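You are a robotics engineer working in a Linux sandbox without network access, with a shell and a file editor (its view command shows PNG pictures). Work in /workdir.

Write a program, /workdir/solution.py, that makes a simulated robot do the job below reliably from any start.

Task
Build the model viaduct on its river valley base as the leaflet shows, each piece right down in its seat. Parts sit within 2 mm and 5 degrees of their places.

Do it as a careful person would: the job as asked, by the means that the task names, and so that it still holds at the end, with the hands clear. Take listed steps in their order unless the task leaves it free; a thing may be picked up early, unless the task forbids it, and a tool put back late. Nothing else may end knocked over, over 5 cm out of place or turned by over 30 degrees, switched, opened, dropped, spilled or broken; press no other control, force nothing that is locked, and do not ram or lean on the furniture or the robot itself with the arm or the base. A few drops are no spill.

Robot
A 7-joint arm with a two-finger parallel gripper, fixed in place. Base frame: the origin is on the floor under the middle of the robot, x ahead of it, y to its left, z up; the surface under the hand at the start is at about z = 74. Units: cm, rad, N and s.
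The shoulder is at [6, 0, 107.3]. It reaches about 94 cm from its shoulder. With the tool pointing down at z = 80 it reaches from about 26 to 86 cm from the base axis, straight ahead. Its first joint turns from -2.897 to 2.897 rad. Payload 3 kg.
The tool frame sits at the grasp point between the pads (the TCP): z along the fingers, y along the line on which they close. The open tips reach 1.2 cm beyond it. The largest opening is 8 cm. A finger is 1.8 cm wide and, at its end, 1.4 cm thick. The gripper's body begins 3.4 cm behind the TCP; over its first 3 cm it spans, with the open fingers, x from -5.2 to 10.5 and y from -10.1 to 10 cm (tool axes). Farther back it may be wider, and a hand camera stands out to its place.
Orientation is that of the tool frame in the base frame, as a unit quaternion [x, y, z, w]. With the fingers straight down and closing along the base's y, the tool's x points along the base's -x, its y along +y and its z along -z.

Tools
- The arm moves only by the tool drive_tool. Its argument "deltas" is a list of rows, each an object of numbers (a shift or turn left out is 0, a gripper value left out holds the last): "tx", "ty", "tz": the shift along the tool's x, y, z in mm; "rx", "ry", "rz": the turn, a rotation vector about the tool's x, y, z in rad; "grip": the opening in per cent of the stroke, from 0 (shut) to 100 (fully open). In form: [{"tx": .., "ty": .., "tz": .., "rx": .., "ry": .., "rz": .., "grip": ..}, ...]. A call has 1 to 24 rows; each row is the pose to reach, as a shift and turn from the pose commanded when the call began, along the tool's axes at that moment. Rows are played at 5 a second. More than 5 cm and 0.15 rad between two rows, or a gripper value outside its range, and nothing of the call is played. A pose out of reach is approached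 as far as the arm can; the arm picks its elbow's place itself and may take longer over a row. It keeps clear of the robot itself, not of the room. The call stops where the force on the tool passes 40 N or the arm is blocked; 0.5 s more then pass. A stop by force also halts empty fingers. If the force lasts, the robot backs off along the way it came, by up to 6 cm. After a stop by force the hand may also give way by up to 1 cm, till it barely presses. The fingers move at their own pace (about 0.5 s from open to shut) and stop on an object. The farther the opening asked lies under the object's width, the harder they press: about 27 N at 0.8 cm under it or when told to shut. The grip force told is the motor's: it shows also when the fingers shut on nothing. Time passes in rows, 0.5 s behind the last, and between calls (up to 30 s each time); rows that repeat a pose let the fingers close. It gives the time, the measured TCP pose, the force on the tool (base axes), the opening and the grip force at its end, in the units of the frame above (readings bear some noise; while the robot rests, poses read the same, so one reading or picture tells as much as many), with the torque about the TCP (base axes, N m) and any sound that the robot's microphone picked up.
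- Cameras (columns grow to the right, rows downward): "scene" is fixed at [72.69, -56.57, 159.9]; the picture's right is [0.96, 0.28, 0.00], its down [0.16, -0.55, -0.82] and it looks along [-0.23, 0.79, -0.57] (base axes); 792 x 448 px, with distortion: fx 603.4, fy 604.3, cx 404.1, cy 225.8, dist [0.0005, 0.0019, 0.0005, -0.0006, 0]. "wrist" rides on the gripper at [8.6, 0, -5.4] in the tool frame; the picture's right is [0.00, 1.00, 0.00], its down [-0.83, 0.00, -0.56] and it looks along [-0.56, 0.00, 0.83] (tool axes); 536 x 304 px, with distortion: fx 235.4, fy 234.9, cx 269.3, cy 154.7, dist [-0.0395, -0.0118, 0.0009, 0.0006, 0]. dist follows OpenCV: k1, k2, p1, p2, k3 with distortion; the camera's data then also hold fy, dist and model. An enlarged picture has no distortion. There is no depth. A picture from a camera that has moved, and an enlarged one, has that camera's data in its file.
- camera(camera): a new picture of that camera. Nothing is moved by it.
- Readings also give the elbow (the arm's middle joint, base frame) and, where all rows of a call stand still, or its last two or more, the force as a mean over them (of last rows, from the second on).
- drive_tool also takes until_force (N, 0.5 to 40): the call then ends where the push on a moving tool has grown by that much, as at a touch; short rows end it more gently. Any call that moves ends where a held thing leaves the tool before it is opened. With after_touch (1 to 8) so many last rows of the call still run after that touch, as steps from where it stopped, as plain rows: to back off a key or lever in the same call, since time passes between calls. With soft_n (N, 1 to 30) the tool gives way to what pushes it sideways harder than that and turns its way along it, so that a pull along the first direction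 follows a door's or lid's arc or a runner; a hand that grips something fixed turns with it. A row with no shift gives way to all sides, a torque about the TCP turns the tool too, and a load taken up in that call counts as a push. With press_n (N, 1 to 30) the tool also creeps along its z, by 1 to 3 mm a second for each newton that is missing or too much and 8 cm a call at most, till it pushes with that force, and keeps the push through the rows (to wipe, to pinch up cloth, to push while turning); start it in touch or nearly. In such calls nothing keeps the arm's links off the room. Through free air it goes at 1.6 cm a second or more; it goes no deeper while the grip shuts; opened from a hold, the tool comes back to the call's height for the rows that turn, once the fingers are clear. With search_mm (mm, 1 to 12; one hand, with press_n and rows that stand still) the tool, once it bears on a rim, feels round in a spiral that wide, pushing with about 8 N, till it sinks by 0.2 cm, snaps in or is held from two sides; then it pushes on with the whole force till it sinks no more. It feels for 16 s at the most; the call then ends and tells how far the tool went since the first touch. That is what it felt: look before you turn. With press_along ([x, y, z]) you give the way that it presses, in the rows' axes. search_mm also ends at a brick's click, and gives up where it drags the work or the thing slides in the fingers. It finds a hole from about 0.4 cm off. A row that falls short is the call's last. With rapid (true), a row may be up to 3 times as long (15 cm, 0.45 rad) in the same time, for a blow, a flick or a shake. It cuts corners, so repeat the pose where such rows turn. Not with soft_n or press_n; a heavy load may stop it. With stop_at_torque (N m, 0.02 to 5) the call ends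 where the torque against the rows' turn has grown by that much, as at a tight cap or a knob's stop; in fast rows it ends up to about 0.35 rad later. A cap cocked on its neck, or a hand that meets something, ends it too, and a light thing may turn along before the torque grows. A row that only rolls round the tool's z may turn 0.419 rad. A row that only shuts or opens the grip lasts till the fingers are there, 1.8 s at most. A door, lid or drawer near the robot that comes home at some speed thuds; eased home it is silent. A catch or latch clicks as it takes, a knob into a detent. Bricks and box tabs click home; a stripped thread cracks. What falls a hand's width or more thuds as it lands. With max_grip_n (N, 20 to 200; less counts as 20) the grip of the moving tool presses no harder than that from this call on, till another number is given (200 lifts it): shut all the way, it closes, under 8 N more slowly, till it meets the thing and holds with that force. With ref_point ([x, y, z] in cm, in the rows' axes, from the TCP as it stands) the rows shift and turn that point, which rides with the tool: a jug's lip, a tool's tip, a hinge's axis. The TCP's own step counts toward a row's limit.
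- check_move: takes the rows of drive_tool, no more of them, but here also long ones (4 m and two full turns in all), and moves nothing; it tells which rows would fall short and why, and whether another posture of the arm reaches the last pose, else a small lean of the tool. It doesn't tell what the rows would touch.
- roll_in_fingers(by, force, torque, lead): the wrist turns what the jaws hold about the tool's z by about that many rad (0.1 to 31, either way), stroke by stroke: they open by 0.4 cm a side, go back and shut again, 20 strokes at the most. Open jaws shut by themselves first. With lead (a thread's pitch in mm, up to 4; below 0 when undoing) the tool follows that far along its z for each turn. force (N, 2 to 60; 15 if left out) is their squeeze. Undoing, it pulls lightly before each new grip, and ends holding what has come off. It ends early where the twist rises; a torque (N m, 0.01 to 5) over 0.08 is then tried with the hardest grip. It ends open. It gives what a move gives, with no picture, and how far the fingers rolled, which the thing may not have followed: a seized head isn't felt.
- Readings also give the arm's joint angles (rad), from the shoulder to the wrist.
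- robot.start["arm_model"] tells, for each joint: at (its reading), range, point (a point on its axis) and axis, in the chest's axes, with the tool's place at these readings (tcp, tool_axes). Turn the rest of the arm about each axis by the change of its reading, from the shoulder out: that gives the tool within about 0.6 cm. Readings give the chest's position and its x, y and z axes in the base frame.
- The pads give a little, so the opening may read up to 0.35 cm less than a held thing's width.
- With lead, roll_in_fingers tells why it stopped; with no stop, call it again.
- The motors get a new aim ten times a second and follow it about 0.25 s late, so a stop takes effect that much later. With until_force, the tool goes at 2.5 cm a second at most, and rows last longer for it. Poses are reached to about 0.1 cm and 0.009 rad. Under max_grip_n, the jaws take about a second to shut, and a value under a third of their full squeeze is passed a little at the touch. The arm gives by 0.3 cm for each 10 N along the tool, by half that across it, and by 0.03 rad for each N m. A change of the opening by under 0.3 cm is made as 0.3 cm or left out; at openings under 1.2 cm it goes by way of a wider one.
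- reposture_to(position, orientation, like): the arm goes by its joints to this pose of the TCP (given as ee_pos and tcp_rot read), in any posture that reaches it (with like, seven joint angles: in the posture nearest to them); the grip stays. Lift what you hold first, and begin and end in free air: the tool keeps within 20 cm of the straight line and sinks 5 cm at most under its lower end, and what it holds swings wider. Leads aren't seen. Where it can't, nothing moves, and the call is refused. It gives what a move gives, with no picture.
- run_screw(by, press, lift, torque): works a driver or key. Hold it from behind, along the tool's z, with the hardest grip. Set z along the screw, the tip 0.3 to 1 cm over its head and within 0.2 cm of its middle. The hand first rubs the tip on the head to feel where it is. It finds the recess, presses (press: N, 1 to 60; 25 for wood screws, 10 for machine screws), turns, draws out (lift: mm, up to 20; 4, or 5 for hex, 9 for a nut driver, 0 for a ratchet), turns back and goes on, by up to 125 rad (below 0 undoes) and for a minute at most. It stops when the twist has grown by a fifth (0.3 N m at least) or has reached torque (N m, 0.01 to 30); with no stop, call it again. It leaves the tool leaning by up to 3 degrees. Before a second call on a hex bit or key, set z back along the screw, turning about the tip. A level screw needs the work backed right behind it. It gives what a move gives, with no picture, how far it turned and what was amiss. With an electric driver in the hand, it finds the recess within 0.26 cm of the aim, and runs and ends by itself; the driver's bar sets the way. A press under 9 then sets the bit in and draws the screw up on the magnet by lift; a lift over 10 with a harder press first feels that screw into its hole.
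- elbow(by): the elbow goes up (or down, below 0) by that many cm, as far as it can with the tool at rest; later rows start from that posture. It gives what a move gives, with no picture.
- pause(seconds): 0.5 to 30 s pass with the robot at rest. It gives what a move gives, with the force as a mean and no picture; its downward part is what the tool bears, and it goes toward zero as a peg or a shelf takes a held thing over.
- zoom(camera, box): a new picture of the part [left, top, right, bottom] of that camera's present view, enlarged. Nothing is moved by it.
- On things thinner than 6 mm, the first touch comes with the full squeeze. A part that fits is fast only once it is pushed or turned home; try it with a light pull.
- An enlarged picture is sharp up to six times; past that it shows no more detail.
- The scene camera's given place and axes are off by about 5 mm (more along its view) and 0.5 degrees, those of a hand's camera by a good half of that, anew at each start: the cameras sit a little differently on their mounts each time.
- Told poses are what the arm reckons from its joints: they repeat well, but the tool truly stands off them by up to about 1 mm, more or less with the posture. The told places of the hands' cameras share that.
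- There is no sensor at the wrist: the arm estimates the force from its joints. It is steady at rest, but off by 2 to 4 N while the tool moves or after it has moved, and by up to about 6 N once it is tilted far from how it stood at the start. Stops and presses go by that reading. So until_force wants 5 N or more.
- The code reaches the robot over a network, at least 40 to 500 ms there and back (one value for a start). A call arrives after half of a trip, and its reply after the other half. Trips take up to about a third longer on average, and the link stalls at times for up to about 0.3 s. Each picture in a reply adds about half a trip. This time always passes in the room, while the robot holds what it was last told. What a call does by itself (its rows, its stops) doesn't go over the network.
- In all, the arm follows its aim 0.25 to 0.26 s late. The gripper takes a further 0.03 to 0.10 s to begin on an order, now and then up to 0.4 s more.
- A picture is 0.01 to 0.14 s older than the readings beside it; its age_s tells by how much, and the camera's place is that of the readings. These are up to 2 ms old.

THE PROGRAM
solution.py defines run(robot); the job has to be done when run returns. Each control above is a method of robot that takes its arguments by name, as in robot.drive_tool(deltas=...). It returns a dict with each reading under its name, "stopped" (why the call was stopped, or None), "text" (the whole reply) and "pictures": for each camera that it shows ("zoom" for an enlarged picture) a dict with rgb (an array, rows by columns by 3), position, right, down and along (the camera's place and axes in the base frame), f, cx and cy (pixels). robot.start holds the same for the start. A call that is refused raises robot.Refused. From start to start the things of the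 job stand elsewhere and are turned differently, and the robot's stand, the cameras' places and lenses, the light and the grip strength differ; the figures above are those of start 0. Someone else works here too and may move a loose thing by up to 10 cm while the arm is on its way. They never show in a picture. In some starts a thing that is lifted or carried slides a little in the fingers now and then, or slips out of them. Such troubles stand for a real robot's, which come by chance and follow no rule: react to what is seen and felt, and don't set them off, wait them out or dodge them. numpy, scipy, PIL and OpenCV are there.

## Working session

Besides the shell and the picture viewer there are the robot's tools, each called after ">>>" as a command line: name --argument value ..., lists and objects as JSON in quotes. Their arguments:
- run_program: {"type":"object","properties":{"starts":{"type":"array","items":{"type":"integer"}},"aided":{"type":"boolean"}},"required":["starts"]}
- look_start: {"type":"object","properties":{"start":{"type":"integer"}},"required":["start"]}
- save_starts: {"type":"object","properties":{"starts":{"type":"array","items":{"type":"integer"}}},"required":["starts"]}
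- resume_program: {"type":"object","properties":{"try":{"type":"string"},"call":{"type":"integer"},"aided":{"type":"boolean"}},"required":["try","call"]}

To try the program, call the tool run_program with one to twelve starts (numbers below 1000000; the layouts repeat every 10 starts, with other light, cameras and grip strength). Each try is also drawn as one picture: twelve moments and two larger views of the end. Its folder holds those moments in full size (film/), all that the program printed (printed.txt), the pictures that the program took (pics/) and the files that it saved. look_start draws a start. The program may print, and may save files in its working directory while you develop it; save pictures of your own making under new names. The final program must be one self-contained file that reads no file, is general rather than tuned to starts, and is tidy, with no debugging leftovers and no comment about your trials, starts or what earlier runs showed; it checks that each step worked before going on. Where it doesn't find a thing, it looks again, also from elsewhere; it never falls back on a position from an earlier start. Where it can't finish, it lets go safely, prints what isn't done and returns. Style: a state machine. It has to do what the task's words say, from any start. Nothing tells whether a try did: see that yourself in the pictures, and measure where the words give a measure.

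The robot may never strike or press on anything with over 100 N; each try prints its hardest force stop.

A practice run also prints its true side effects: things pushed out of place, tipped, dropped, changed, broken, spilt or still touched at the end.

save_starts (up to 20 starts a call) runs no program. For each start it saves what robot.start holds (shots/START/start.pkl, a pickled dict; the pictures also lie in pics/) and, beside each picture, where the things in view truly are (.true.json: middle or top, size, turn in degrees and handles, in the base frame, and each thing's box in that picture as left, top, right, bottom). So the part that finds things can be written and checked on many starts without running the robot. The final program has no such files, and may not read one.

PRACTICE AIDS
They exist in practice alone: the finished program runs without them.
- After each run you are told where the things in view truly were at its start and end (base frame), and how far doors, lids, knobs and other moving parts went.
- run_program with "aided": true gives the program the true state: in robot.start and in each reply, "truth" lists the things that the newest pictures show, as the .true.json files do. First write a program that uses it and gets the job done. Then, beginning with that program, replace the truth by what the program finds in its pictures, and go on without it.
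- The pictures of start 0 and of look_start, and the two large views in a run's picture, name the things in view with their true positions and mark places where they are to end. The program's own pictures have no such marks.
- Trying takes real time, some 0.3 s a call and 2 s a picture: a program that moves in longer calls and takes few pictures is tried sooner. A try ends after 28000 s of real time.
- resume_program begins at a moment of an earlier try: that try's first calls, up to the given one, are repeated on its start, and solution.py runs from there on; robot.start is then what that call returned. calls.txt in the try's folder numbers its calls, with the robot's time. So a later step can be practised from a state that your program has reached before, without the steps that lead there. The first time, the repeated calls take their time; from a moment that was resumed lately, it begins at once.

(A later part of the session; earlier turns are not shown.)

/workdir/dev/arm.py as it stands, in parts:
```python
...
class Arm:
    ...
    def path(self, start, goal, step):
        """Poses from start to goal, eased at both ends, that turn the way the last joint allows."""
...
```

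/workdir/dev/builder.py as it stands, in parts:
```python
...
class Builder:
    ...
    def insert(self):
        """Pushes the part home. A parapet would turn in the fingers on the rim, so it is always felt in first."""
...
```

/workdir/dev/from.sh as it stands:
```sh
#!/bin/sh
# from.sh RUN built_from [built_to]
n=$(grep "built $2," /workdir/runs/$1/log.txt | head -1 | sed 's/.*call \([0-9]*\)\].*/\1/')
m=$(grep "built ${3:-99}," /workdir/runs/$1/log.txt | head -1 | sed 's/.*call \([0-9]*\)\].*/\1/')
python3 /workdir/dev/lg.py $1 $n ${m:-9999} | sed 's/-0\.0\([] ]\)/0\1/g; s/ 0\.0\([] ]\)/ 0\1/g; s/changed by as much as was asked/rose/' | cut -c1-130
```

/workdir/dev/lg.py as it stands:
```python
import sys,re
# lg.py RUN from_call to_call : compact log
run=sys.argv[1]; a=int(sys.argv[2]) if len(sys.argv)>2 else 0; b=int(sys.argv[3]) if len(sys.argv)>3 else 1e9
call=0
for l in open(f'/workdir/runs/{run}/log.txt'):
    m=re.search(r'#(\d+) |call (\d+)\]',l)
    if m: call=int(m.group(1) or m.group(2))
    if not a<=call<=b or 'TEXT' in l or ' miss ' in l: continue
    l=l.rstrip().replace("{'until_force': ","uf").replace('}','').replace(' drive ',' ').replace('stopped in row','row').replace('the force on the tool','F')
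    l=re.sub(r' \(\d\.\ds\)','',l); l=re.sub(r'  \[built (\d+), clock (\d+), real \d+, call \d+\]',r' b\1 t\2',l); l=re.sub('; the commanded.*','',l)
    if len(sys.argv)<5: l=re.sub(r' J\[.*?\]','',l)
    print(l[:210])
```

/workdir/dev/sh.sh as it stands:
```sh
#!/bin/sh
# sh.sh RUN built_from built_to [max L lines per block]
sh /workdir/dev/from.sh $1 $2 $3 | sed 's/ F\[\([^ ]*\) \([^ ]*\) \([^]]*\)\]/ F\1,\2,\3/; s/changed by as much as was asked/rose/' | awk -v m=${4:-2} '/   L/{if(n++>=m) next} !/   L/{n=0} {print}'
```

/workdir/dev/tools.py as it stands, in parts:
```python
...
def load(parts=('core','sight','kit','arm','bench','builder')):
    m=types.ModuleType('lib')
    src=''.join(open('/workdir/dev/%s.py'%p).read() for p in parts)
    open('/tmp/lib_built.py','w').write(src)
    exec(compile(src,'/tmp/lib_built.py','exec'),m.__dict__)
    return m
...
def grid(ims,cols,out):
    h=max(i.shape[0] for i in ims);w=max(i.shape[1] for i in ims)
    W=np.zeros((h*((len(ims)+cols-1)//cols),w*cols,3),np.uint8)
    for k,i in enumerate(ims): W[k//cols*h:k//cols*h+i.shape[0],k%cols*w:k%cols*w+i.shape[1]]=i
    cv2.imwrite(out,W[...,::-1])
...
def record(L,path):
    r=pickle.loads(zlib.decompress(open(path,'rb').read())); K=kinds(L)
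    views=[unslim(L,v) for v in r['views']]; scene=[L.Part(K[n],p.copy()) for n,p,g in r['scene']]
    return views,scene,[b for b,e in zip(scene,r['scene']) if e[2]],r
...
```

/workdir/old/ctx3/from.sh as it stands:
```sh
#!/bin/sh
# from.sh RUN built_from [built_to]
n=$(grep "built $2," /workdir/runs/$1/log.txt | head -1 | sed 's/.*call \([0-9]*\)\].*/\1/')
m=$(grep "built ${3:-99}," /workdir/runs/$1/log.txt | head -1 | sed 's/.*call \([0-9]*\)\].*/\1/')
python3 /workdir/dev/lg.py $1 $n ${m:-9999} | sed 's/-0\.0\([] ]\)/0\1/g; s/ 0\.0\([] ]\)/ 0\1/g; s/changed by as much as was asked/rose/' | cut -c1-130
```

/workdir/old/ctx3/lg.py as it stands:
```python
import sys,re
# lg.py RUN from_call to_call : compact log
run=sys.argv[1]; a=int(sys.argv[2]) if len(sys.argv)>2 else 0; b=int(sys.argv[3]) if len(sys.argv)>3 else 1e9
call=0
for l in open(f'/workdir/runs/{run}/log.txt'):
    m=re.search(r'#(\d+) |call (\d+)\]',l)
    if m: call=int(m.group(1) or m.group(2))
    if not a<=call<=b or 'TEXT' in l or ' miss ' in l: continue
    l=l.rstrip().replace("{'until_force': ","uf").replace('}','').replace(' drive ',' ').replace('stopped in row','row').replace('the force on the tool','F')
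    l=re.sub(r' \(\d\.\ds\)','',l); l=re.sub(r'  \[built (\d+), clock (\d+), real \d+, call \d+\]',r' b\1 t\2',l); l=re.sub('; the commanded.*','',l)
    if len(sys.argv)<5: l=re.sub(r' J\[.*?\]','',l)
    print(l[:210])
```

```bash
cd /workdir; sh dev/sh.sh 025_start42 3 4 3 | head -70
```

```text
SELECT b3 t130
APPROACH b3 t130 pier step 3 at [64.42 23.57 74.60] lean 0 open [4.3 4.3]
   #67 n=21  -> [64.51 23.65 83.39] yaw-132.4 lean0.2 F1.3,1.0,0.6 gap4.27/0
   L036 pier q=0.90 d=[-0.01 0.01 -0.00] r=[0 0 0.6]
GRASP b3 t136
   #69 n=12 uf8 -> [64.48 23.62 78.25] yaw-132.4 lean0.2 F1.9,1.6,1.2 gap4.27/0
   #70 n=2  -> [64.47 23.63 78.24] yaw-132.4 lean0.2 F1.7,2.0,1.3 gap2.47/26
   L037 pier q=0.60 d=[-0.02 -0.02 -0.00] r=[-0.2 0 -0.2]
   L038 pier q=0.60 d=[-0.00 0.00 0.00] r=[0 0 0]
   L039 pier q=0.47 d=[-0.03 -0.03 -0.34] r=[0.0 0 -0.2]
CARRY b3 t140
   #72 n=3  -> [64.49 23.57 79.77] yaw-132.4 lean0.2 F1.5,2.6,0.1 gap2.47/27
   #73 n=24  -> [49.81 58.04 82.93] yaw-131.1 lean0.5 F0.6,-0.1,0.7 gap2.47/27
ALIGN b3 t148
   L041 base q=0.75 d=[-0.02 -0.01 0.01] r=[0 -0.1 0.2]
   L042 pier q=0.26 d=[-0.00 0.02 0.56] r=[-0.3 -0.2 0.1]
   L043 pier q=0.26 d=[-0.00 0.00 0.01] r=[-0.1 0 0]
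   #76 n=4 uf7 -> [49.86 58.01 83.53] yaw-131.2 lean0.5 F1.3,1.7,1.8 gap2.47/27
   L046 base q=0.75 d=[0.02 -0.01 0.00] r=[-0.1 0 0]
   L047 pier q=0.79 d=[-0.00 -0.00 -0.00] r=[0 0 0]
INSERT b3 t150
   #79 n=15 uf14.0 -> [49.97 58.07 82.16] yaw-131.2 lean0.5 F0.6,0,1.3 gap2.47/27 STOP row 15: F rose
RELEASE b3 t154
   #80 n=2  -> [49.86 58.04 82.14] yaw-131.1 lean0.3 F2.4,3.1,0 gap4.25/0
   #81 n=5  -> [49.91 57.98 86.74] yaw-131.2 lean0.5 F0.6,2.5,-0.7 gap4.27/0
VERIFY b3 t157
   L048 base q=0.70 d=[0.00 -0.01 0.00] r=[0.1 0.1 0]
   L049 pier q=0.10 d=[0.30 -0.11 -0.34] r=[-0.1 0.9 0.5]
   L050 pier q=0.07 d=[0.45 0.23 0.48] r=[0.2 0.7 -0.6]
   #84 n=5  -> [49.61 57.79 87.54] yaw-130.9 lean11.3 F1.2,1.4,1.0 gap4.27/0
   L051 base q=0.81 d=[0.00 0.00 0.00] r=[0.1 0 -0.1]
   L052 pier q=0.03 d=[0.00 0.04 0.03] r=[-0.3 -0.1 0.1]
   L053 pier q=0.03 d=[-0.15 0.23 0.40] r=[-1.1 -1.3 0.4]
   #87 n=9  -> [49.80 57.65 87.53] yaw-90.6 lean11.4 F1.8,0.8,0.3 gap4.27/0
   L054 base q=0.85 d=[0.04 -0.03 0.03] r=[0.0 0 0]
   L055 pier q=0.10 d=[0.24 0.08 -0.09] r=[-0.3 0.6 -0.5]
   L056 pier q=0.08 d=[0.58 -0.40 -0.80] r=[-0.9 -2.8 2.0]
!! SETBACK the pier has left its seat
SEEK b3 t162
   #90 n=4  -> [49.83 57.69 94.97] yaw-90.7 lean11.4 F0.6,0.6,-0.4 gap4.27/0
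   #91 n=2  -> [49.83 57.70 94.95] yaw-90.7 lean11.4 F0.6,0.6,-0.2 gap7.97/0
   #92 n=6  -> [52.72 49.03 95.98] yaw-72.0 lean0.1 F0.1,1.6,-2.4 gap7.97/0
   #94 n=20  -> [40.63 56.73 96.00] yaw-172.2 lean0.4 F0.4,2.0,-1.9 gap7.97/0
   #96 n=24  -> [44.03 61.12 96.12] yaw-44.4 lean0.2 F0.6,0.2,-0.5 gap7.97/0
   #97 n=24  -> [47.63 65.83 96.04] yaw94.0 lean0.1 F1.1,-0.9,0.4 gap7.97/0
   #98 n=2  -> [47.84 65.98 95.98] yaw97.7 lean0.1 F0.3,1.0,-0.4 gap7.97/0
   L057 pier q=0.03 d=[0.05 -0.00 -0.03] r=[0.0 0.2 0]
   L058 pier q=0.02 d=[-0.18 0.02 -0.19] r=[0.1 -1.2 -0.2]
   L059 pier q=0.02 d=[-0.00 -0.01 -0.00] r=[0.0 0 0]
   S061
   search pier spots=3940 views=3 (12.0s):
SELECT b3 t185
SEEK b3 t185
   #100 n=1  -> [47.84 65.99 97.98] yaw97.9 lean0.2 F0.9,0.6,0 gap7.97/0
   #101 n=2  -> [47.86 66.02 98.06] yaw97.7 lean0.2 F0.6,0.8,0.3 gap7.97/0
   #102 n=9  -> [51.39 63.04 99.00] yaw63.1 lean0.1 F1.3,1.8,0.8 gap7.97/0
   #104 n=24  -> [46.97 64.11 98.95] yaw-64.8 lean0.1 F0.1,1.0,1.0 gap7.97/0
   #105 n=24  -> [41.84 65.52 99.02] yaw150.1 lean0.3 F0.5,0.8,0.9 gap7.97/0
   #106 n=4  -> [41.43 65.66 98.99] yaw138.1 lean0.2 F-0.4,2.2,0.8 gap7.97/0
   #108 n=19  -> [43.06 48.91 98.93] yaw-127.1 lean0.1 F0.5,0.7,0.4 gap7.97/0
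   #110 n=17  -> [58.32 50.36 98.93] yaw-41.8 lean0.3 F1.4,1.3,1.4 gap7.97/0
   L062 parapet q=0.77 d=[-0.04 -0.02 0.02] r=[0 0 0.0]
   L063 parapet q=0.81 d=[0.01 -0.03 0.01] r=[0 0 0]
   L064 parapet q=0.81 d=[-0.03 -0.04 0.01] r=[0 0 0.1]
   S069
   search pier spots=8797 views=4 (19.9s): [58.17 67.55 76.48]-84.4TILT89
SELECT b3 t225
APPROACH b3 t225 pier step None at [58.17 67.55 76.50] lean 70 open [4.3 4.3]
   #112 n=18  -> [53.28 67.08 82.75] yaw5.2 lean18.4 F0.6,1.3,0.7 gap4.27/0
   L070 pier q=0.70 d=[0.03 -0.05 -0.03] r=[0 0 0]
```

```bash
cd /workdir; python3 dev/lg.py 025_start42 72 82 | cut -c1-150; grep -A1 "#79 \|#80 \|#81 " runs/025_start42/log.txt | cut -c1-260; cat > dev/rv.py <<'E'
# rv.py RUN n[:view] ... : raw views of records, with wire of the group
import sys; sys.path.insert(0,'/workdir/dev')
import tools, numpy as np, cv2, glob
L=tools.load(); ims=[]
for a in sys.argv[2:]:
    n,_,k=a.partition(':')
    views,scene,group,r=tools.record(L,glob.glob('/workdir/runs/%s/dbg/%03d*.pkl'%(sys.argv[1],int(n)))[0])
    im=views[int(k or 0)].rgb.astype(np.uint8).copy(); cv2.putText(im,a,(4,14),cv2.FONT_HERSHEY_SIMPLEX,.5,(255,255,0),1,cv2.LINE_AA); ims.append(im)
tools.grid(ims,2,'/tmp/w.png')
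E
python3 dev/rv.py 025_start42 37 42 47 49 55 70
```

```text
   #72 n=3  -> [64.49 23.57 79.77] yaw-132.4 lean0.2 F[1.5 2.6 0.1] gap2.47/27
   #73 n=24  -> [49.81 58.04 82.93] yaw-131.1 lean0.5 F[0.6 -0.1 0.7] gap2.47/27
ALIGN b3 t148
   L041 base q=0.75 d=[-0.02 -0.01 0.01] r=[-0.0 -0.1 0.2]
   L042 pier q=0.26 d=[-0.00 0.02 0.56] r=[-0.3 -0.2 0.1]
   L043 pier q=0.26 d=[-0.00 0.00 0.01] r=[-0.1 -0.0 -0.0]
   L044 pier q=0.75 d=[-0.01 0.01 0.91] r=[-0.6 -0.3 0.1]
   L045 pier q=0.78 d=[-0.00 0.00 0.00] r=[-0.1 -0.0 -0.0]
   #76 n=4 uf7 -> [49.86 58.01 83.53] yaw-131.2 lean0.5 F[1.3 1.7 1.8] gap2.47/27
   L046 base q=0.75 d=[0.02 -0.01 0.00] r=[-0.1 -0.0 0.0]
   L047 pier q=0.79 d=[-0.00 -0.00 -0.00] r=[-0.0 -0.0 -0.0]
INSERT b3 t150
   #79 n=15 uf14.0 -> [49.97 58.07 82.16] yaw-131.2 lean0.5 F[0.6 0.0 1.3] gap2.47/27 STOP row 15: F changed by as much as was asked
RELEASE b3 t154
   #80 n=2  -> [49.86 58.04 82.14] yaw-131.1 lean0.3 F[2.4 3.1 0.0] gap4.25/0
   #81 n=5  -> [49.91 57.98 86.74] yaw-131.2 lean0.5 F[0.6 2.5 -0.7] gap4.27/0
VERIFY b3 t157
   L048 base q=0.70 d=[0.00 -0.01 0.00] r=[0.1 0.1 -0.0]
   L049 pier q=0.10 d=[0.30 -0.11 -0.34] r=[-0.1 0.9 0.5]
   L050 pier q=0.07 d=[0.45 0.23 0.48] r=[0.2 0.7 -0.6]
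   #79 drive n=15 {'until_force': 14.0} -> [49.97 58.07 82.16] yaw-131.2 lean0.5 F[0.6 0.0 1.3] gap2.47/27 J[1.1 0.9 -0.2 1.4 0.2 0.9 -0.0] STOP stopped in row 15: the force on the tool changed by as much as was asked; the commanded pose now lies on the row's 
      TEXT clock: 154.2 | ee_pos: [49.97, 58.07, 82.16] | tcp_rot: [-0.413, 0.911, -0.004, 0.001] | contact_force: [0.6, 0.0, 1.3] | wrist_torque: [-0.07, -0.05, 0.06] | finger_gap: 2.47 | gripper_force: 26.8 | joint angles: [1.089, 0.883, -0.216, 1.4, 0.208, 
--
   #80 drive n=2  -> [49.86 58.04 82.14] yaw-131.1 lean0.3 F[2.4 3.1 0.0] gap4.25/0 J[1.1 0.9 -0.2 1.4 0.2 0.9 -0.0]  
      miss [-0.11 -0.03 -0.02] [4 2 3]
   #81 drive n=5  -> [49.91 57.98 86.74] yaw-131.2 lean0.5 F[0.6 2.5 -0.7] gap4.27/0 J[1.1 0.8 -0.2 1.4 0.2 0.9 -0.0]  
      miss [-0.02 -0.08 -0.01] [-1 -1 -1]
```

View /tmp/w.png

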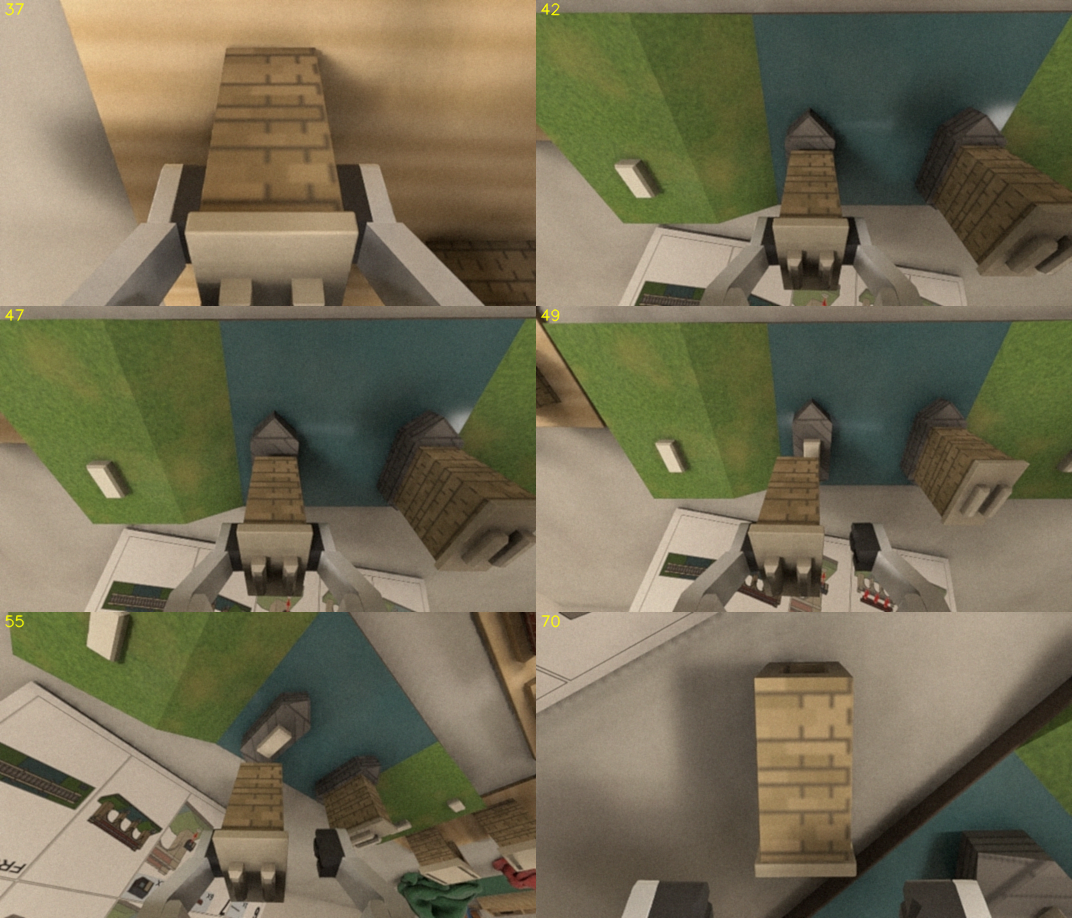

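```bash
cd /workdir; ls; ls dev; wc -l dev/*.py solution.py; cat dev/build.sh; cat dev/cfg.json
```

```text
__pycache__
dev
mont.py
old
pics
runs
shots
solution.py
start0
__pycache__
arm.py
ba.py
ba_state.pkl
bench.py
build.sh
builder.py
cfg.json
core.py
core_ba.py
devhook.py
dims.json
from.sh
hk_drop.py
hk_rub.py
hk_scatter.py
hk_touch.py
kit.py
lg.py
mv.py
ortho.py
pmodel.py
rv.py
sh.sh
sight.py
slides.py
sub.py
sv.py
tools.py
trailer.py
wire.py
   251 dev/arm.py
    57 dev/ba.py
   206 dev/bench.py
   541 dev/builder.py
   289 dev/core.py
   317 dev/core_ba.py
   106 dev/devhook.py
    19 dev/hk_drop.py
    27 dev/hk_rub.py
    27 dev/hk_scatter.py
    19 dev/hk_touch.py
   208 dev/kit.py
    12 dev/lg.py
    28 dev/mv.py
    13 dev/ortho.py
    74 dev/pmodel.py
     9 dev/rv.py
   324 dev/sight.py
    14 dev/slides.py
     5 dev/sub.py
    22 dev/sv.py
    41 dev/tools.py
     7 dev/trailer.py
    13 dev/wire.py
  1826 solution.py
  4455 total
#!/bin/sh
# build.sh dev|final
cd /workdir/dev
cat core.py sight.py kit.py arm.py bench.py builder.py > ../solution.py
[ "$1" = final ] || cat trailer.py >> ../solution.py
python3 -m py_compile ../solution.py && wc -l ../solution.py
{"overlay":0,"record":1,"joints":1,"max_setbacks":12}
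```

```bash
cd /workdir; cat dev/core.py dev/kit.py
```

```text
from collections import Counter
from functools import lru_cache
from itertools import chain, islice, product

import numpy as np
import cv2
from numpy.linalg import inv as inverse
from scipy.linalg import eigh
from scipy.ndimage import gaussian_filter1d, grey_dilation
from scipy.spatial import ConvexHull
from scipy.spatial.transform import Rotation

# ---------------------------------------------------------------- rigid motions

UP = np.array([0.0, 0.0, 1.0])


def pose(position=(0, 0, 0), rotation=None):
    matrix = np.eye(4)
    matrix[:3, 3] = position
    if rotation is not None:
        matrix[:3, :3] = rotation
    return matrix


def turn(vector):
    return Rotation.from_rotvec(vector).as_matrix()


def turn_vector(rotation):
    return Rotation.from_matrix(rotation).as_rotvec()


def turn_onto(source, target):
    return Rotation.align_vectors([target], [source])[0].as_matrix()


def flat_pose(x, y, z, yaw=0.0):
    return pose((x, y, z), turn(UP * yaw))


def apply(matrix, points):
    return np.asarray(points, float) @ matrix[:3, :3].T + matrix[:3, 3]


def twist_pose(twist):
    return pose(twist[:3], turn(twist[3:]))


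def pose_twist(matrix):
    return np.r_[matrix[:3, 3], turn_vector(matrix[:3, :3])]


def yaw_of(matrix):
    return np.arctan2(matrix[1, 0], matrix[0, 0])


def offset(first, second, points=((0, 0, 0), (5, 0, 0), (0, 5, 0)), axes=3):
    """How far apart two poses put the same points, at most. With two axes, height does not count."""
    return np.linalg.norm((apply(first, points) - apply(second, points))[:, :axes], axis=1).max()


def unit(vector):
    return np.asarray(vector, float) / max(np.linalg.norm(vector), 1e-9)


# ---------------------------------------------------------------- shapes

COLOURS = {
    "pale": (195, 170, 128), "stone": (152, 123, 82), "granite": (105, 92, 73), "slate": (81, 71, 60),
    "timber": (105, 80, 53), "door": (255, 214, 150), "glass": (200, 195, 164), "brick": (120, 74, 49),
    "grass": (104, 112, 53), "water": (78, 91, 76), "soil": (70, 54, 38), "wood": (174, 139, 92),
    "table": (174, 153, 124), "ballast": (100, 81, 60), "rail": (232, 201, 151),
    "slot": (77, 66, 47), "rubber": (65, 58, 46), "metal": (200, 178, 149),
}
MATERIALS = list(COLOURS)


class Shape:
    """A union of convex solids, each given as (corner points, material)."""

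    def __init__(self, solids):
        self.points = np.vstack([points for points, _ in solids])
        self.faces, normals, materials, edges, buried, first = [], [], [], [], [], 0
        hulls = [ConvexHull(points) for points, _ in solids]
        self.bounds = [hull.equations for hull in hulls]
        self.centroid = np.average([hull.points.mean(axis=0) for hull in hulls], 0, [hull.volume for hull in hulls])
        for (points, material), planes in zip(solids, self.bounds):
            owners = {}
            for index in np.unique(np.round(planes, 4) + 0.0, axis=0, return_index=True)[1]:
                normal, offset = planes[index, :3], planes[index, 3]
                ring = np.flatnonzero(np.abs(points @ normal + offset) < 1e-4)
                spokes = points[ring] - points[ring].mean(axis=0)
                ring = ring[np.argsort(np.arctan2(np.cross(spokes[0], spokes) @ normal, spokes @ spokes[0]))] + first
                for ends in zip(ring, np.roll(ring, 1)):
                    owners.setdefault(tuple(sorted(ends)), []).append(len(self.faces))
                skin = self.points[ring] * 0.99 + self.points[ring].mean(axis=0) * 0.01 + normal * 1e-3
                buried.append(any((skin @ other[:, :3].T + other[:, 3] < 1e-4).all() for other in self.bounds))
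                self.faces.append(ring)
                normals.append(normal)
                materials.append(MATERIALS.index(material))
            edges += [ends + tuple(faces) for ends, faces in owners.items() if len(faces) == 2]
            first += len(points)
        self.normals, self.materials, self.edges = np.array(normals), np.array(materials), np.array(edges)
        self.exposed = ~np.array(buried)
        self.edges = self.edges[self.exposed[self.edges[:, 2:]].any(axis=1)]
        self.anchors = np.array([ring[0] for ring in self.faces])
        self.low, self.high = self.points.min(axis=0), self.points.max(axis=0)
        self.centre = (self.low + self.high) / 2
        self.hull = self.points[ConvexHull(self.points).vertices]
        self.radius = np.linalg.norm(self.hull - self.centre, axis=1).max()

    def rests(self, steadiness):
        """Yields the poses in which the shape lies on level ground, its weight over the origin, and takes some tilt."""
        for normal in np.unique(np.round(ConvexHull(self.hull).equations[:, :3], 4) + 0.0, axis=0):
            lying = pose(rotation=turn_onto(normal, -UP)) @ pose(-self.centroid)
            corners = apply(lying, self.hull)
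            height = -corners[:, 2].min()
            if ConvexHull(corners[corners[:, 2] < 0.03 - height, :2]).equations[:, 2].max() < -steadiness * height:
                yield pose(UP * height) @ lying

    def skin(self, spacing):
        """Points that cover the outer faces."""
        points = []
        for face in np.flatnonzero(self.exposed):
            ring = self.points[self.faces[face]]
            for b, c in zip(ring[1:], ring[2:]):
                count = int(np.linalg.norm([b - ring[0], c - ring[0], c - b], axis=1).max() / spacing) + 1
                i, j = np.tril_indices(count + 1)
                points.append(ring[0] + np.outer(i - j, b - ring[0]) / count + np.outer(j, c - ring[0]) / count)
        points = np.vstack([self.hull] + points)
        kept = np.unique(np.round(points / spacing), axis=0, return_index=True)[1]
        return np.vstack([self.hull, points[kept]])


class Body:
    def __init__(self, shape, place):
        self.shape, self.pose = shape, place

    @property
    def middle(self):
        return apply(self.pose, self.shape.centre)

    @property
    def corners(self):
        return apply(self.pose, self.shape.hull)

    def distance(self, points, limit=4.0):
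        """How far points lie outside the body (negative inside), up to the limit."""
        local = apply(inverse(self.pose), points)
        result = np.full(len(local), limit)
        near = np.flatnonzero(((local > self.shape.low - limit) & (local < self.shape.high + limit)).all(axis=1))
        for planes in self.shape.bounds if len(near) else ():
            result[near] = np.minimum(result[near], (local[near] @ planes[:, :3].T + planes[:, 3]).max(axis=1))
        return result


def loft(*levels):
    """Corners of stacked rectangles, each (middle x, middle y, length, width, z)."""
    return np.array([(x + i * dx / 2, y + j * dy / 2, z)
                     for x, y, dx, dy, z in levels for i in (-1, 1) for j in (-1, 1)], float)


def block(x, y, dx, dy, bottom, top):
    return loft((x, y, dx, dy, bottom), (x, y, dx, dy, top))


def peg(x, y, dx, dy, bottom, height, bevel):
    top = bottom + height
    return loft((x, y, dx, dy, bottom), (x, y, dx, dy, top - bevel), (x, y, dx - 2 * bevel, dy - 2 * bevel, top))


def extrude(outline, axis, start, end):
    return np.array([np.insert(np.array(corner, float), axis, level) for corner in outline for level in (start, end)])


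# ---------------------------------------------------------------- pictures

GAMMA = 2.2
FEATURE_MIX = np.array([[0.33, 2.2, 0.6], [0.45, -2.2, 0.6], [0.22, 0.0, -1.2]])


def features(rgb):
    """Log brightness and two stressed log colour ratios: their steps ignore exposure and colour cast."""
    return np.log(np.maximum(rgb, 0) + 14.0) @ FEATURE_MIX


ALBEDO = features(np.array(list(COLOURS.values())))
TOP_LIGHT, FRONT_LIGHT = np.array([0.0, -0.04, -0.06]), np.array([0.43, 0.03, 0.02])


class View:
    """An undistorted picture and its camera. `screens` are the fingers, where they hide part of it."""

    def __init__(self, rgb, focal, centre, camera):
        self.rgb = rgb.astype(np.float32)
        self.height, self.width = rgb.shape[:2]
        self.f, self.centre, self.pose = focal, np.array(centre, float), camera
        self.screens = []

    def local(self, points):
        return (points - self.pose[:3, 3]) @ self.pose[:3, :3]

    def pixels(self, local):
        return local[..., :2] / np.maximum(local[..., 2:], 0.5) * self.f + self.centre

    def project(self, points):
        return self.pixels(self.local(points))

    def inside(self, pixels, margin=0):
        return ((pixels >= margin) & (pixels <= np.array([self.width, self.height]) - 1 - margin)).all(axis=-1)

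    def crop(self, ends):
        """Cuts line segments down to their parts in the picture; those outside shrink to points."""
        corners = self.rays(np.array([(0, 0), (1, 0), (1, 1), (0, 1)]) * (self.width - 1.0, self.height - 1.0))
        first, last = (self.local(ends) @ np.cross(corners, np.roll(corners, -1, axis=0)).T).transpose(1, 0, 2)
        crossing = first / np.where(first == last, 1e-9, first - last)
        enter = np.where(first < 0, np.where(last < 0, 1, crossing), 0).max(axis=1)
        leave = np.maximum(np.where(last < 0, crossing.clip(0, 1), 1).min(axis=1), enter)
        return ends[:, :1] + np.column_stack([enter, leave])[..., None] * np.diff(ends, axis=1)

    def rays(self, pixels):
        return np.concatenate([(pixels - self.centre) / self.f, np.ones_like(pixels[..., :1])], axis=-1)


def sample(image, pixels):
    """Bilinear values of an image at a two-dimensional array of pixel positions."""
    return cv2.remap(image, pixels.astype(np.float32), None, cv2.INTER_LINEAR, borderMode=cv2.BORDER_REPLICATE)


def clip_near(polygon, near=1.0):
    kept = []
    for a, b in zip(polygon, np.roll(polygon, -1, axis=0)):
        if a[2] >= near:
            kept.append(a)
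        if (a[2] >= near) != (b[2] >= near):
            kept.append(a + (b - a) * (near - a[2]) / (b[2] - a[2]))
    return np.array(kept)


class Rendering:
    """Which face of which body each pixel of a view should show. Face 0 is the backdrop."""

    def __init__(self, view, bodies, backdrop="table"):
        self.view = view
        self.labels = np.zeros((view.height, view.width), np.int32)
        nearness = np.zeros(self.labels.shape, np.float32)
        across = ((np.arange(view.width) - view.centre[0]) / view.f).astype(np.float32)
        down = ((np.arange(view.height) - view.centre[1]) / view.f).astype(np.float32)[:, None]
        planes, normals, materials = [np.zeros((1, 3))], [UP[None]], [[MATERIALS.index(backdrop)]]
        self.first, count = {}, 1
        size = np.array([view.width, view.height])
        for body in list(bodies) + view.screens:
            shape = body.shape
            local = view.local(apply(body.pose, shape.points))
            pixels = view.pixels(local)
            normal = shape.normals @ body.pose[:3, :3].T
            facing = normal @ view.pose[:3, :3]
            offset = np.einsum("ij,ij->i", facing, local[shape.anchors])
            plane = facing / np.where(np.abs(offset) < 1e-6, 1e-6, offset)[:, None]
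            in_view = local[:, 2].max() > 1 and (pixels.max(axis=0) >= 0).all() and (pixels.min(axis=0) < size).all()
            for face in np.flatnonzero(shape.exposed & (offset < -0.05)) if in_view else ():
                ring = shape.faces[face]
                if local[ring, 2].max() <= 1:
                    continue
                outline = pixels[ring] if local[ring, 2].min() >= 1 else view.pixels(clip_near(local[ring]))
                x0, y0 = np.maximum(outline.min(axis=0), 0).astype(int)
                x1, y1 = np.minimum(outline.max(axis=0) + 2, size).astype(int)
                if x1 <= x0 or y1 <= y0:
                    continue
                mask = np.zeros((y1 - y0, x1 - x0), np.uint8)
                cv2.fillConvexPoly(mask, np.round((outline - (x0, y0)) * 16).astype(np.int32), 1, cv2.LINE_8, 4)
                a, b, c = plane[face].astype(np.float32)
                depth = np.minimum(a * across[x0:x1] + b * down[y0:y1] + c, 1 / max(local[ring, 2].min(), 1))
                nearer = (mask > 0) & (depth > nearness[y0:y1, x0:x1])
                nearness[y0:y1, x0:x1][nearer] = depth[nearer]
                self.labels[y0:y1, x0:x1][nearer] = count + face
            self.first[body] = count
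            count += len(shape.faces)
            planes.append(plane)
            normals.append(normal)
            materials.append(shape.materials)
        self.planes, self.normals, self.materials = np.vstack(planes), np.vstack(normals), np.concatenate(materials)
        facing = (-self.normals @ view.pose[:3, 2:3]).clip(0)
        self.features = ALBEDO[self.materials] + self.normals[:, 2:] * TOP_LIGHT + facing * FRONT_LIGHT

    def at(self, pixels):
        x, y = np.round(pixels).astype(int).transpose(pixels.ndim - 1, *range(pixels.ndim - 1))
        return self.labels[y.clip(0, self.view.height - 1), x.clip(0, self.view.width - 1)]


# ---------------------------------------------------------------- the kit

SIDES, HALF_TURN = (-1, 1), flat_pose(0, 0, 0, np.pi)
RIVER, BANK, SPRINGING, DECK = 1.42, 3.62, 9.1, 15.7
AXIS, SPAN = 2.0, 10.8
TABLE, TRAY, HOLDER = 74.0, 0.6, 0.65


def base_solids():
    solids = [(block(0, 0, 43.95, 14.85, 0, 1.36), "soil"), (block(0, 0, 17.04, 14.85, 1.36, 1.44), "water"),
              (peg(-17.5, -4.98, 2.16, 1.18, 3.63, 0.67, 0.15), "pale")]
    for side in SIDES:
        bank = [(side * x, z) for x, z in ((8.52, 1.36), (8.52, 1.44), (13.5, 3.63), (21.9, 3.63), (21.9, 1.36))]
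        solids += [(extrude(bank, 1, -7.4, 7.4), "grass"),
                   (peg(side * SPAN / 2, AXIS, 1.35, 2.96, 1.44, 0.78, 0.15), "pale"),
                   (peg(side * 17.5, AXIS, 1.35, 2.96, 3.63, 0.78, 0.15), "pale")]
    return solids


def footing_solids():
    cutwaters = [(0, side * 4.3, z) for side in SIDES for z in (0, 1.6)]
    return [(np.vstack([block(0, 0, 3.2, 5.6, 0, 2.2), cutwaters]), "granite"),
            (peg(0, 0, 1.35, 2.96, 2.2, 0.78, 0.15), "pale")]


def pier_solids():
    ribs = [(peg(side * 0.65, 0, 0.57, 2.36, 5.49, 0.6, 0.14), "pale") for side in SIDES]
    return [(block(0, 0, 2.5, 5.0, 0, 5.14), "stone"), (block(0, 0, 2.79, 5.28, 5.14, 5.49), "pale")] + ribs


def abutment_solids():
    """The ledge that carries an arch points along -x."""
    solids = [(block(-0.63, 0, 4.65, 5.0, 0, 5.49), "stone"), (block(0, 0, 3.39, 5.0, 5.49, 11.12), "stone"),
              (block(0, 0, 3.39, 5.79, 11.12, 12.09), "pale"), (peg(0, 0, 1.1, 1.18, 12.09, 0.6, 0.14), "pale"),
              (peg(-2.33, 0, 0.57, 2.36, 5.49, 0.6, 0.14), "pale")]
    for side in SIDES:
        solids += [(block(0.05, side * 2.43, 3.3, 0.75, 12.09, 14.33), "stone"),
                   (block(0.05, side * 2.43, 3.39, 0.83, 14.33, 14.59), "pale")]
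    return solids


def arch_solids():
    curve = [(4.17 * np.cos(angle), 0.8 + 4.17 * np.sin(angle)) for angle in np.linspace(0, np.pi, 11)]
    solids = [(extrude([a, b, (b[0], 5.65), (a[0], 5.65)], 1, -2.5, 2.5), "stone") for a, b in zip(curve, curve[1:])]
    for side in SIDES:
        solids += [(block(side * 4.765, 0, 1.19, 5.0, 0, 5.65), "stone"),
                   (block(0, side * 2.3, 9.7, 0.58, 6.5, 6.62), "slot")]
    return solids + [(block(0, 0, 10.72, 5.79, 5.65, 6.61), "pale")]


def track_solids():
    rails = [(block(0, side * 0.875, 39, 0.13, 1.24, 1.31), "rail") for side in SIDES]
    return [(block(0, 0, 39, 3.39, 0, 0.8), "ballast")] + rails


def parapet_solids():
    """The origin is at the foot of the wall, above the tongue."""
    return [(peg(0, 0, 9.6, 0.55, 0, 0.6, 0.13) * (1, 1, -1), "pale"), (block(0, 0, 10.72, 0.59, 0, 2.02), "brick"),
            (block(0, 0, 10.72, 0.61, 2.02, 2.21), "pale")]


def hut_solids():
    """The door and the window face -y."""
    return [(block(0, 0, 3.6, 2.4, 0, 2.51), "timber"),
            (extrude([(-1.3, 2.51), (1.3, 2.51), (0, 3.31)], 0, -1.9, 1.9), "slate"),
            (block(-0.8, -1.2, 1.0, 0.04, 0.01, 2.2), "door"), (block(0.8, -1.2, 1.0, 0.04, 1.1, 2.01), "glass")]


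def tray_solids(length, width, holders=()):
    return [(block(0, 0, length, width, 0, TRAY), "wood")] + [
        (block(x, y, 11.2, 1.58, TRAY, TRAY + HOLDER), "wood") for x, y in holders]


class Grip:
    """A way to hold a part: the tool's pose in the part's frame, the width between the pads,
    and the numbers of the part's lies in which it can be used."""

    def __init__(self, tool, width, cost, lies=(0,)):
        self.tool, self.width, self.cost, self.lies = tool, width, cost, set(lies)


def tool_axes(camera_yaw, lean=0.0):
    """Fingers down, the camera towards a yaw; a positive lean lowers the camera."""
    return turn(UP * camera_yaw) @ np.diag([1.0, -1.0, -1.0]) @ turn((0, -lean, 0))


def from_above(width, camera_yaws, tips, leans, shifts=(0,), cost=0.0):
    """Grips on an upright part, with the finger tips reaching down to a height on it. Angles in degrees."""
    grips = []
    for yaw, lean, shift in product(np.radians(camera_yaws), np.radians(leans), shifts):
        height = tips + 1.2 * np.cos(lean) + 0.9 * abs(np.sin(lean))
        tool = pose((shift * np.cos(yaw), shift * np.sin(yaw), height), tool_axes(yaw, lean))
        grips.append(Grip(tool, width, cost + abs(lean) / 0.21 + abs(shift) / 1.5))
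    return grips


class Kind:
    """A kind of thing.

    grain       the size of the details by which it is searched for
    reversible  whether it looks the same turned end for end
    entry       the depth to which it goes into its seat
    grips       those by which it is put into its seat
    clasps      boxes whose two faces across an axis the jaws can close on, as (axis, corners)
    lies        the ways it can be set down, upright first
    rests       those of them in which it may be found after a fall"""

    def __init__(self, name, solids, grain, reversible=True, entry=0.0, grips=(), clasps=(), steadiness=0.3):
        self.name, self.shape, self.grain, self.reversible = name, Shape(solids), grain, reversible
        self.entry, self.grips, self.clasps = entry, grips, clasps
        self.skin = self.shape.skin(0.8)
        self.foot = self.shape.hull[self.shape.hull[:, 2] < 0.05]
        self.ends = [np.eye(4), HALF_TURN] if reversible else [np.eye(4)]
        self.lies = self.distinct(self.shape.rests(steadiness) if grips else (), self.ends[:1])
        self.rests = self.distinct(self.shape.rests(0.3) if grips else (), self.ends)

    def distinct(self, lies, ends):
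        kept = [pose(-UP * self.shape.low[2])]
        for lie in lies:
            if all(lie[2, :3] @ (known @ end)[2, :3] < 0.98 for known, end in product(kept, ends)):
                kept.append(lie)
        return kept


class Part(Body):
    def __init__(self, kind, place):
        super().__init__(kind.shape, place)
        self.kind, self.stopovers = kind, 0

    @property
    def lie(self):
        """The number of the nearest of its kind's lies."""
        return int(np.argmax([lie[2, :3] @ self.pose[2, :3] for lie in self.kind.lies]))

    @property
    def up(self):
        """The direction in it that would point straight up if it were not propped."""
        return self.pose[:3, :3] @ self.kind.lies[self.lie][2, :3]

    def turned(self, rotation):
        return pose(self.middle, rotation) @ pose(-self.middle) @ self.pose

    def in_jaws(self, grip):
        """The pose it takes in a grip: the hand leans sideways only so far, and the jaws turn it the rest."""
        closing = self.pose[:3, :3] @ grip.tool[:3, 1]
        slope = np.arcsin(closing[2].clip(-1, 1))
        return self.pose if abs(slope) < 0.2 else self.turned(
            turn(unit(np.cross(UP, closing)) * (slope - 0.2 * np.sign(slope))))

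    def overlaps(self, bodies, depth=0.2):
        """Whether it reaches into one of some bodies, or coincides with one of its own kind."""
        for body in bodies:
            if body is not self and body.kind not in TRAYS:
                distance = body.distance(apply(self.pose, self.kind.skin), 0.2)
                if np.mean(distance < -depth) > 0.02 or (body.kind is self.kind and np.mean(distance < 0.05) > 0.22):
                    return True
        return False


TOP = Shape([(block(0, 0, 400, 400, -2, 0), "table")])
BASE = Kind("base", base_solids(), 1.3, reversible=False)
FOOTING = Kind("pier footing", footing_solids(), 0.45, entry=0.8,
               grips=from_above(3.2, (90, 270), 0.4, (0, 12, -12)),
               clasps=[(0, block(0, 0, 3.2, 5.6, 0, 2.2)), (2, block(0, 0, 1.1, 2.7, 0, 2.98))])
PIER = Kind("pier", pier_solids(), 0.4, entry=0.8,
            grips=from_above(2.5, (90, 270), 2.7, (0, 12, -12)),
            clasps=[(axis, block(0, 0, 2.5, 5.0, 0, 5.14)) for axis in (0, 1)])
ABUTMENT = Kind("abutment", abutment_solids(), 0.5, reversible=False, entry=0.8,
                grips=from_above(5.8, (180,), 10.7, (0, 8, 16, -8, -16))
                + from_above(5.8, (0,), 10.7, (0, 16, -16), cost=1)
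                + from_above(3.4, (90, 270), 10.5, (0, 12, -12), cost=2),
                clasps=[(axis, block(0, 0, 3.39, 5.0, 5.49, 11.12)) for axis in (0, 1)])
ARCH = Kind("arch", arch_solids(), 0.45, entry=0.6,
            grips=from_above(5.8, (0, 180), 5.1, (0, 10, 20, 25, 30, 35, 40, -10, -20), (0, 1.5, 3, 4.2)),
            clasps=[(1, block(0, 0, 10.72, 5.79, 5.65, 6.61))]
            + [(axis, block(side * 4.765, 0, 1.19, 5.0, 0, 6.61)) for side in SIDES for axis in (1, 2)])
TRACK = Kind("track", track_solids(), 0.7, entry=0.6, grips=from_above(3.4, (0, 180), 0.22, (0,)))
PARAPET = Kind("parapet", parapet_solids(), 0.3, entry=0.6, steadiness=0.04,
               grips=from_above(0.6, (0, 180), 1.5, (0, 8, 14, -8, -14)),
               clasps=[(1, block(0, 0, 10.72, 0.6, 0, 2.21)), (2, block(0, 0, 9.3, 0.6, -0.6, 2.21))])
HUT = Kind("hut", hut_solids(), 0.35, reversible=False, entry=0.7,
           grips=from_above(3.8, (270,), 1.0, (15, 20, 25, 30)),
           clasps=[(axis, block(0, 0, 3.6, 2.4, 0, 2.51)) for axis in (0, 1)])

PIECES = (FOOTING, PIER, ABUTMENT, ARCH, TRACK, PARAPET, HUT)

# A point on the hut's door and one on the plain wall beside it.
DOOR_AND_WALL = ((-0.8, -1.2, 0.6), (0.8, -1.2, 0.6))

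HOLDERS = [(x, y) for x in (-14, 0, 14) for y in (1.2, 4.82)]
TRAYS = {
    Kind("masonry tray", tray_solids(19, 31), 1.2): (FOOTING, PIER, ABUTMENT, HUT),
    Kind("arch tray", tray_solids(17, 31), 1.2): (ARCH,),
    Kind("track tray", tray_solids(44, 13, HOLDERS), 1.2): (TRACK, PARAPET),
}

# The leaflet's steps 2 to 8: each piece and its seat in the frame of the base.
LEAFLET = (
    [(FOOTING, flat_pose(side * SPAN / 2, AXIS, RIVER)) for side in SIDES]
    + [(PIER, flat_pose(side * SPAN / 2, AXIS, BANK)) for side in SIDES]
    + [(ABUTMENT, flat_pose(17.9, AXIS, BANK)), (ABUTMENT, flat_pose(-17.9, AXIS, BANK, np.pi))]
    + [(ARCH, flat_pose(bay * SPAN, AXIS, SPRINGING)) for bay in (-1, 1, 0)]
    + [(TRACK, flat_pose(0, AXIS, DECK))]
    + [(PARAPET, flat_pose(bay * SPAN, AXIS + side * 2.3, DECK)) for side in (1, -1) for bay in (-1, 1, 0)]
    + [(HUT, flat_pose(-17.5, -4.98, BANK))]
)
```

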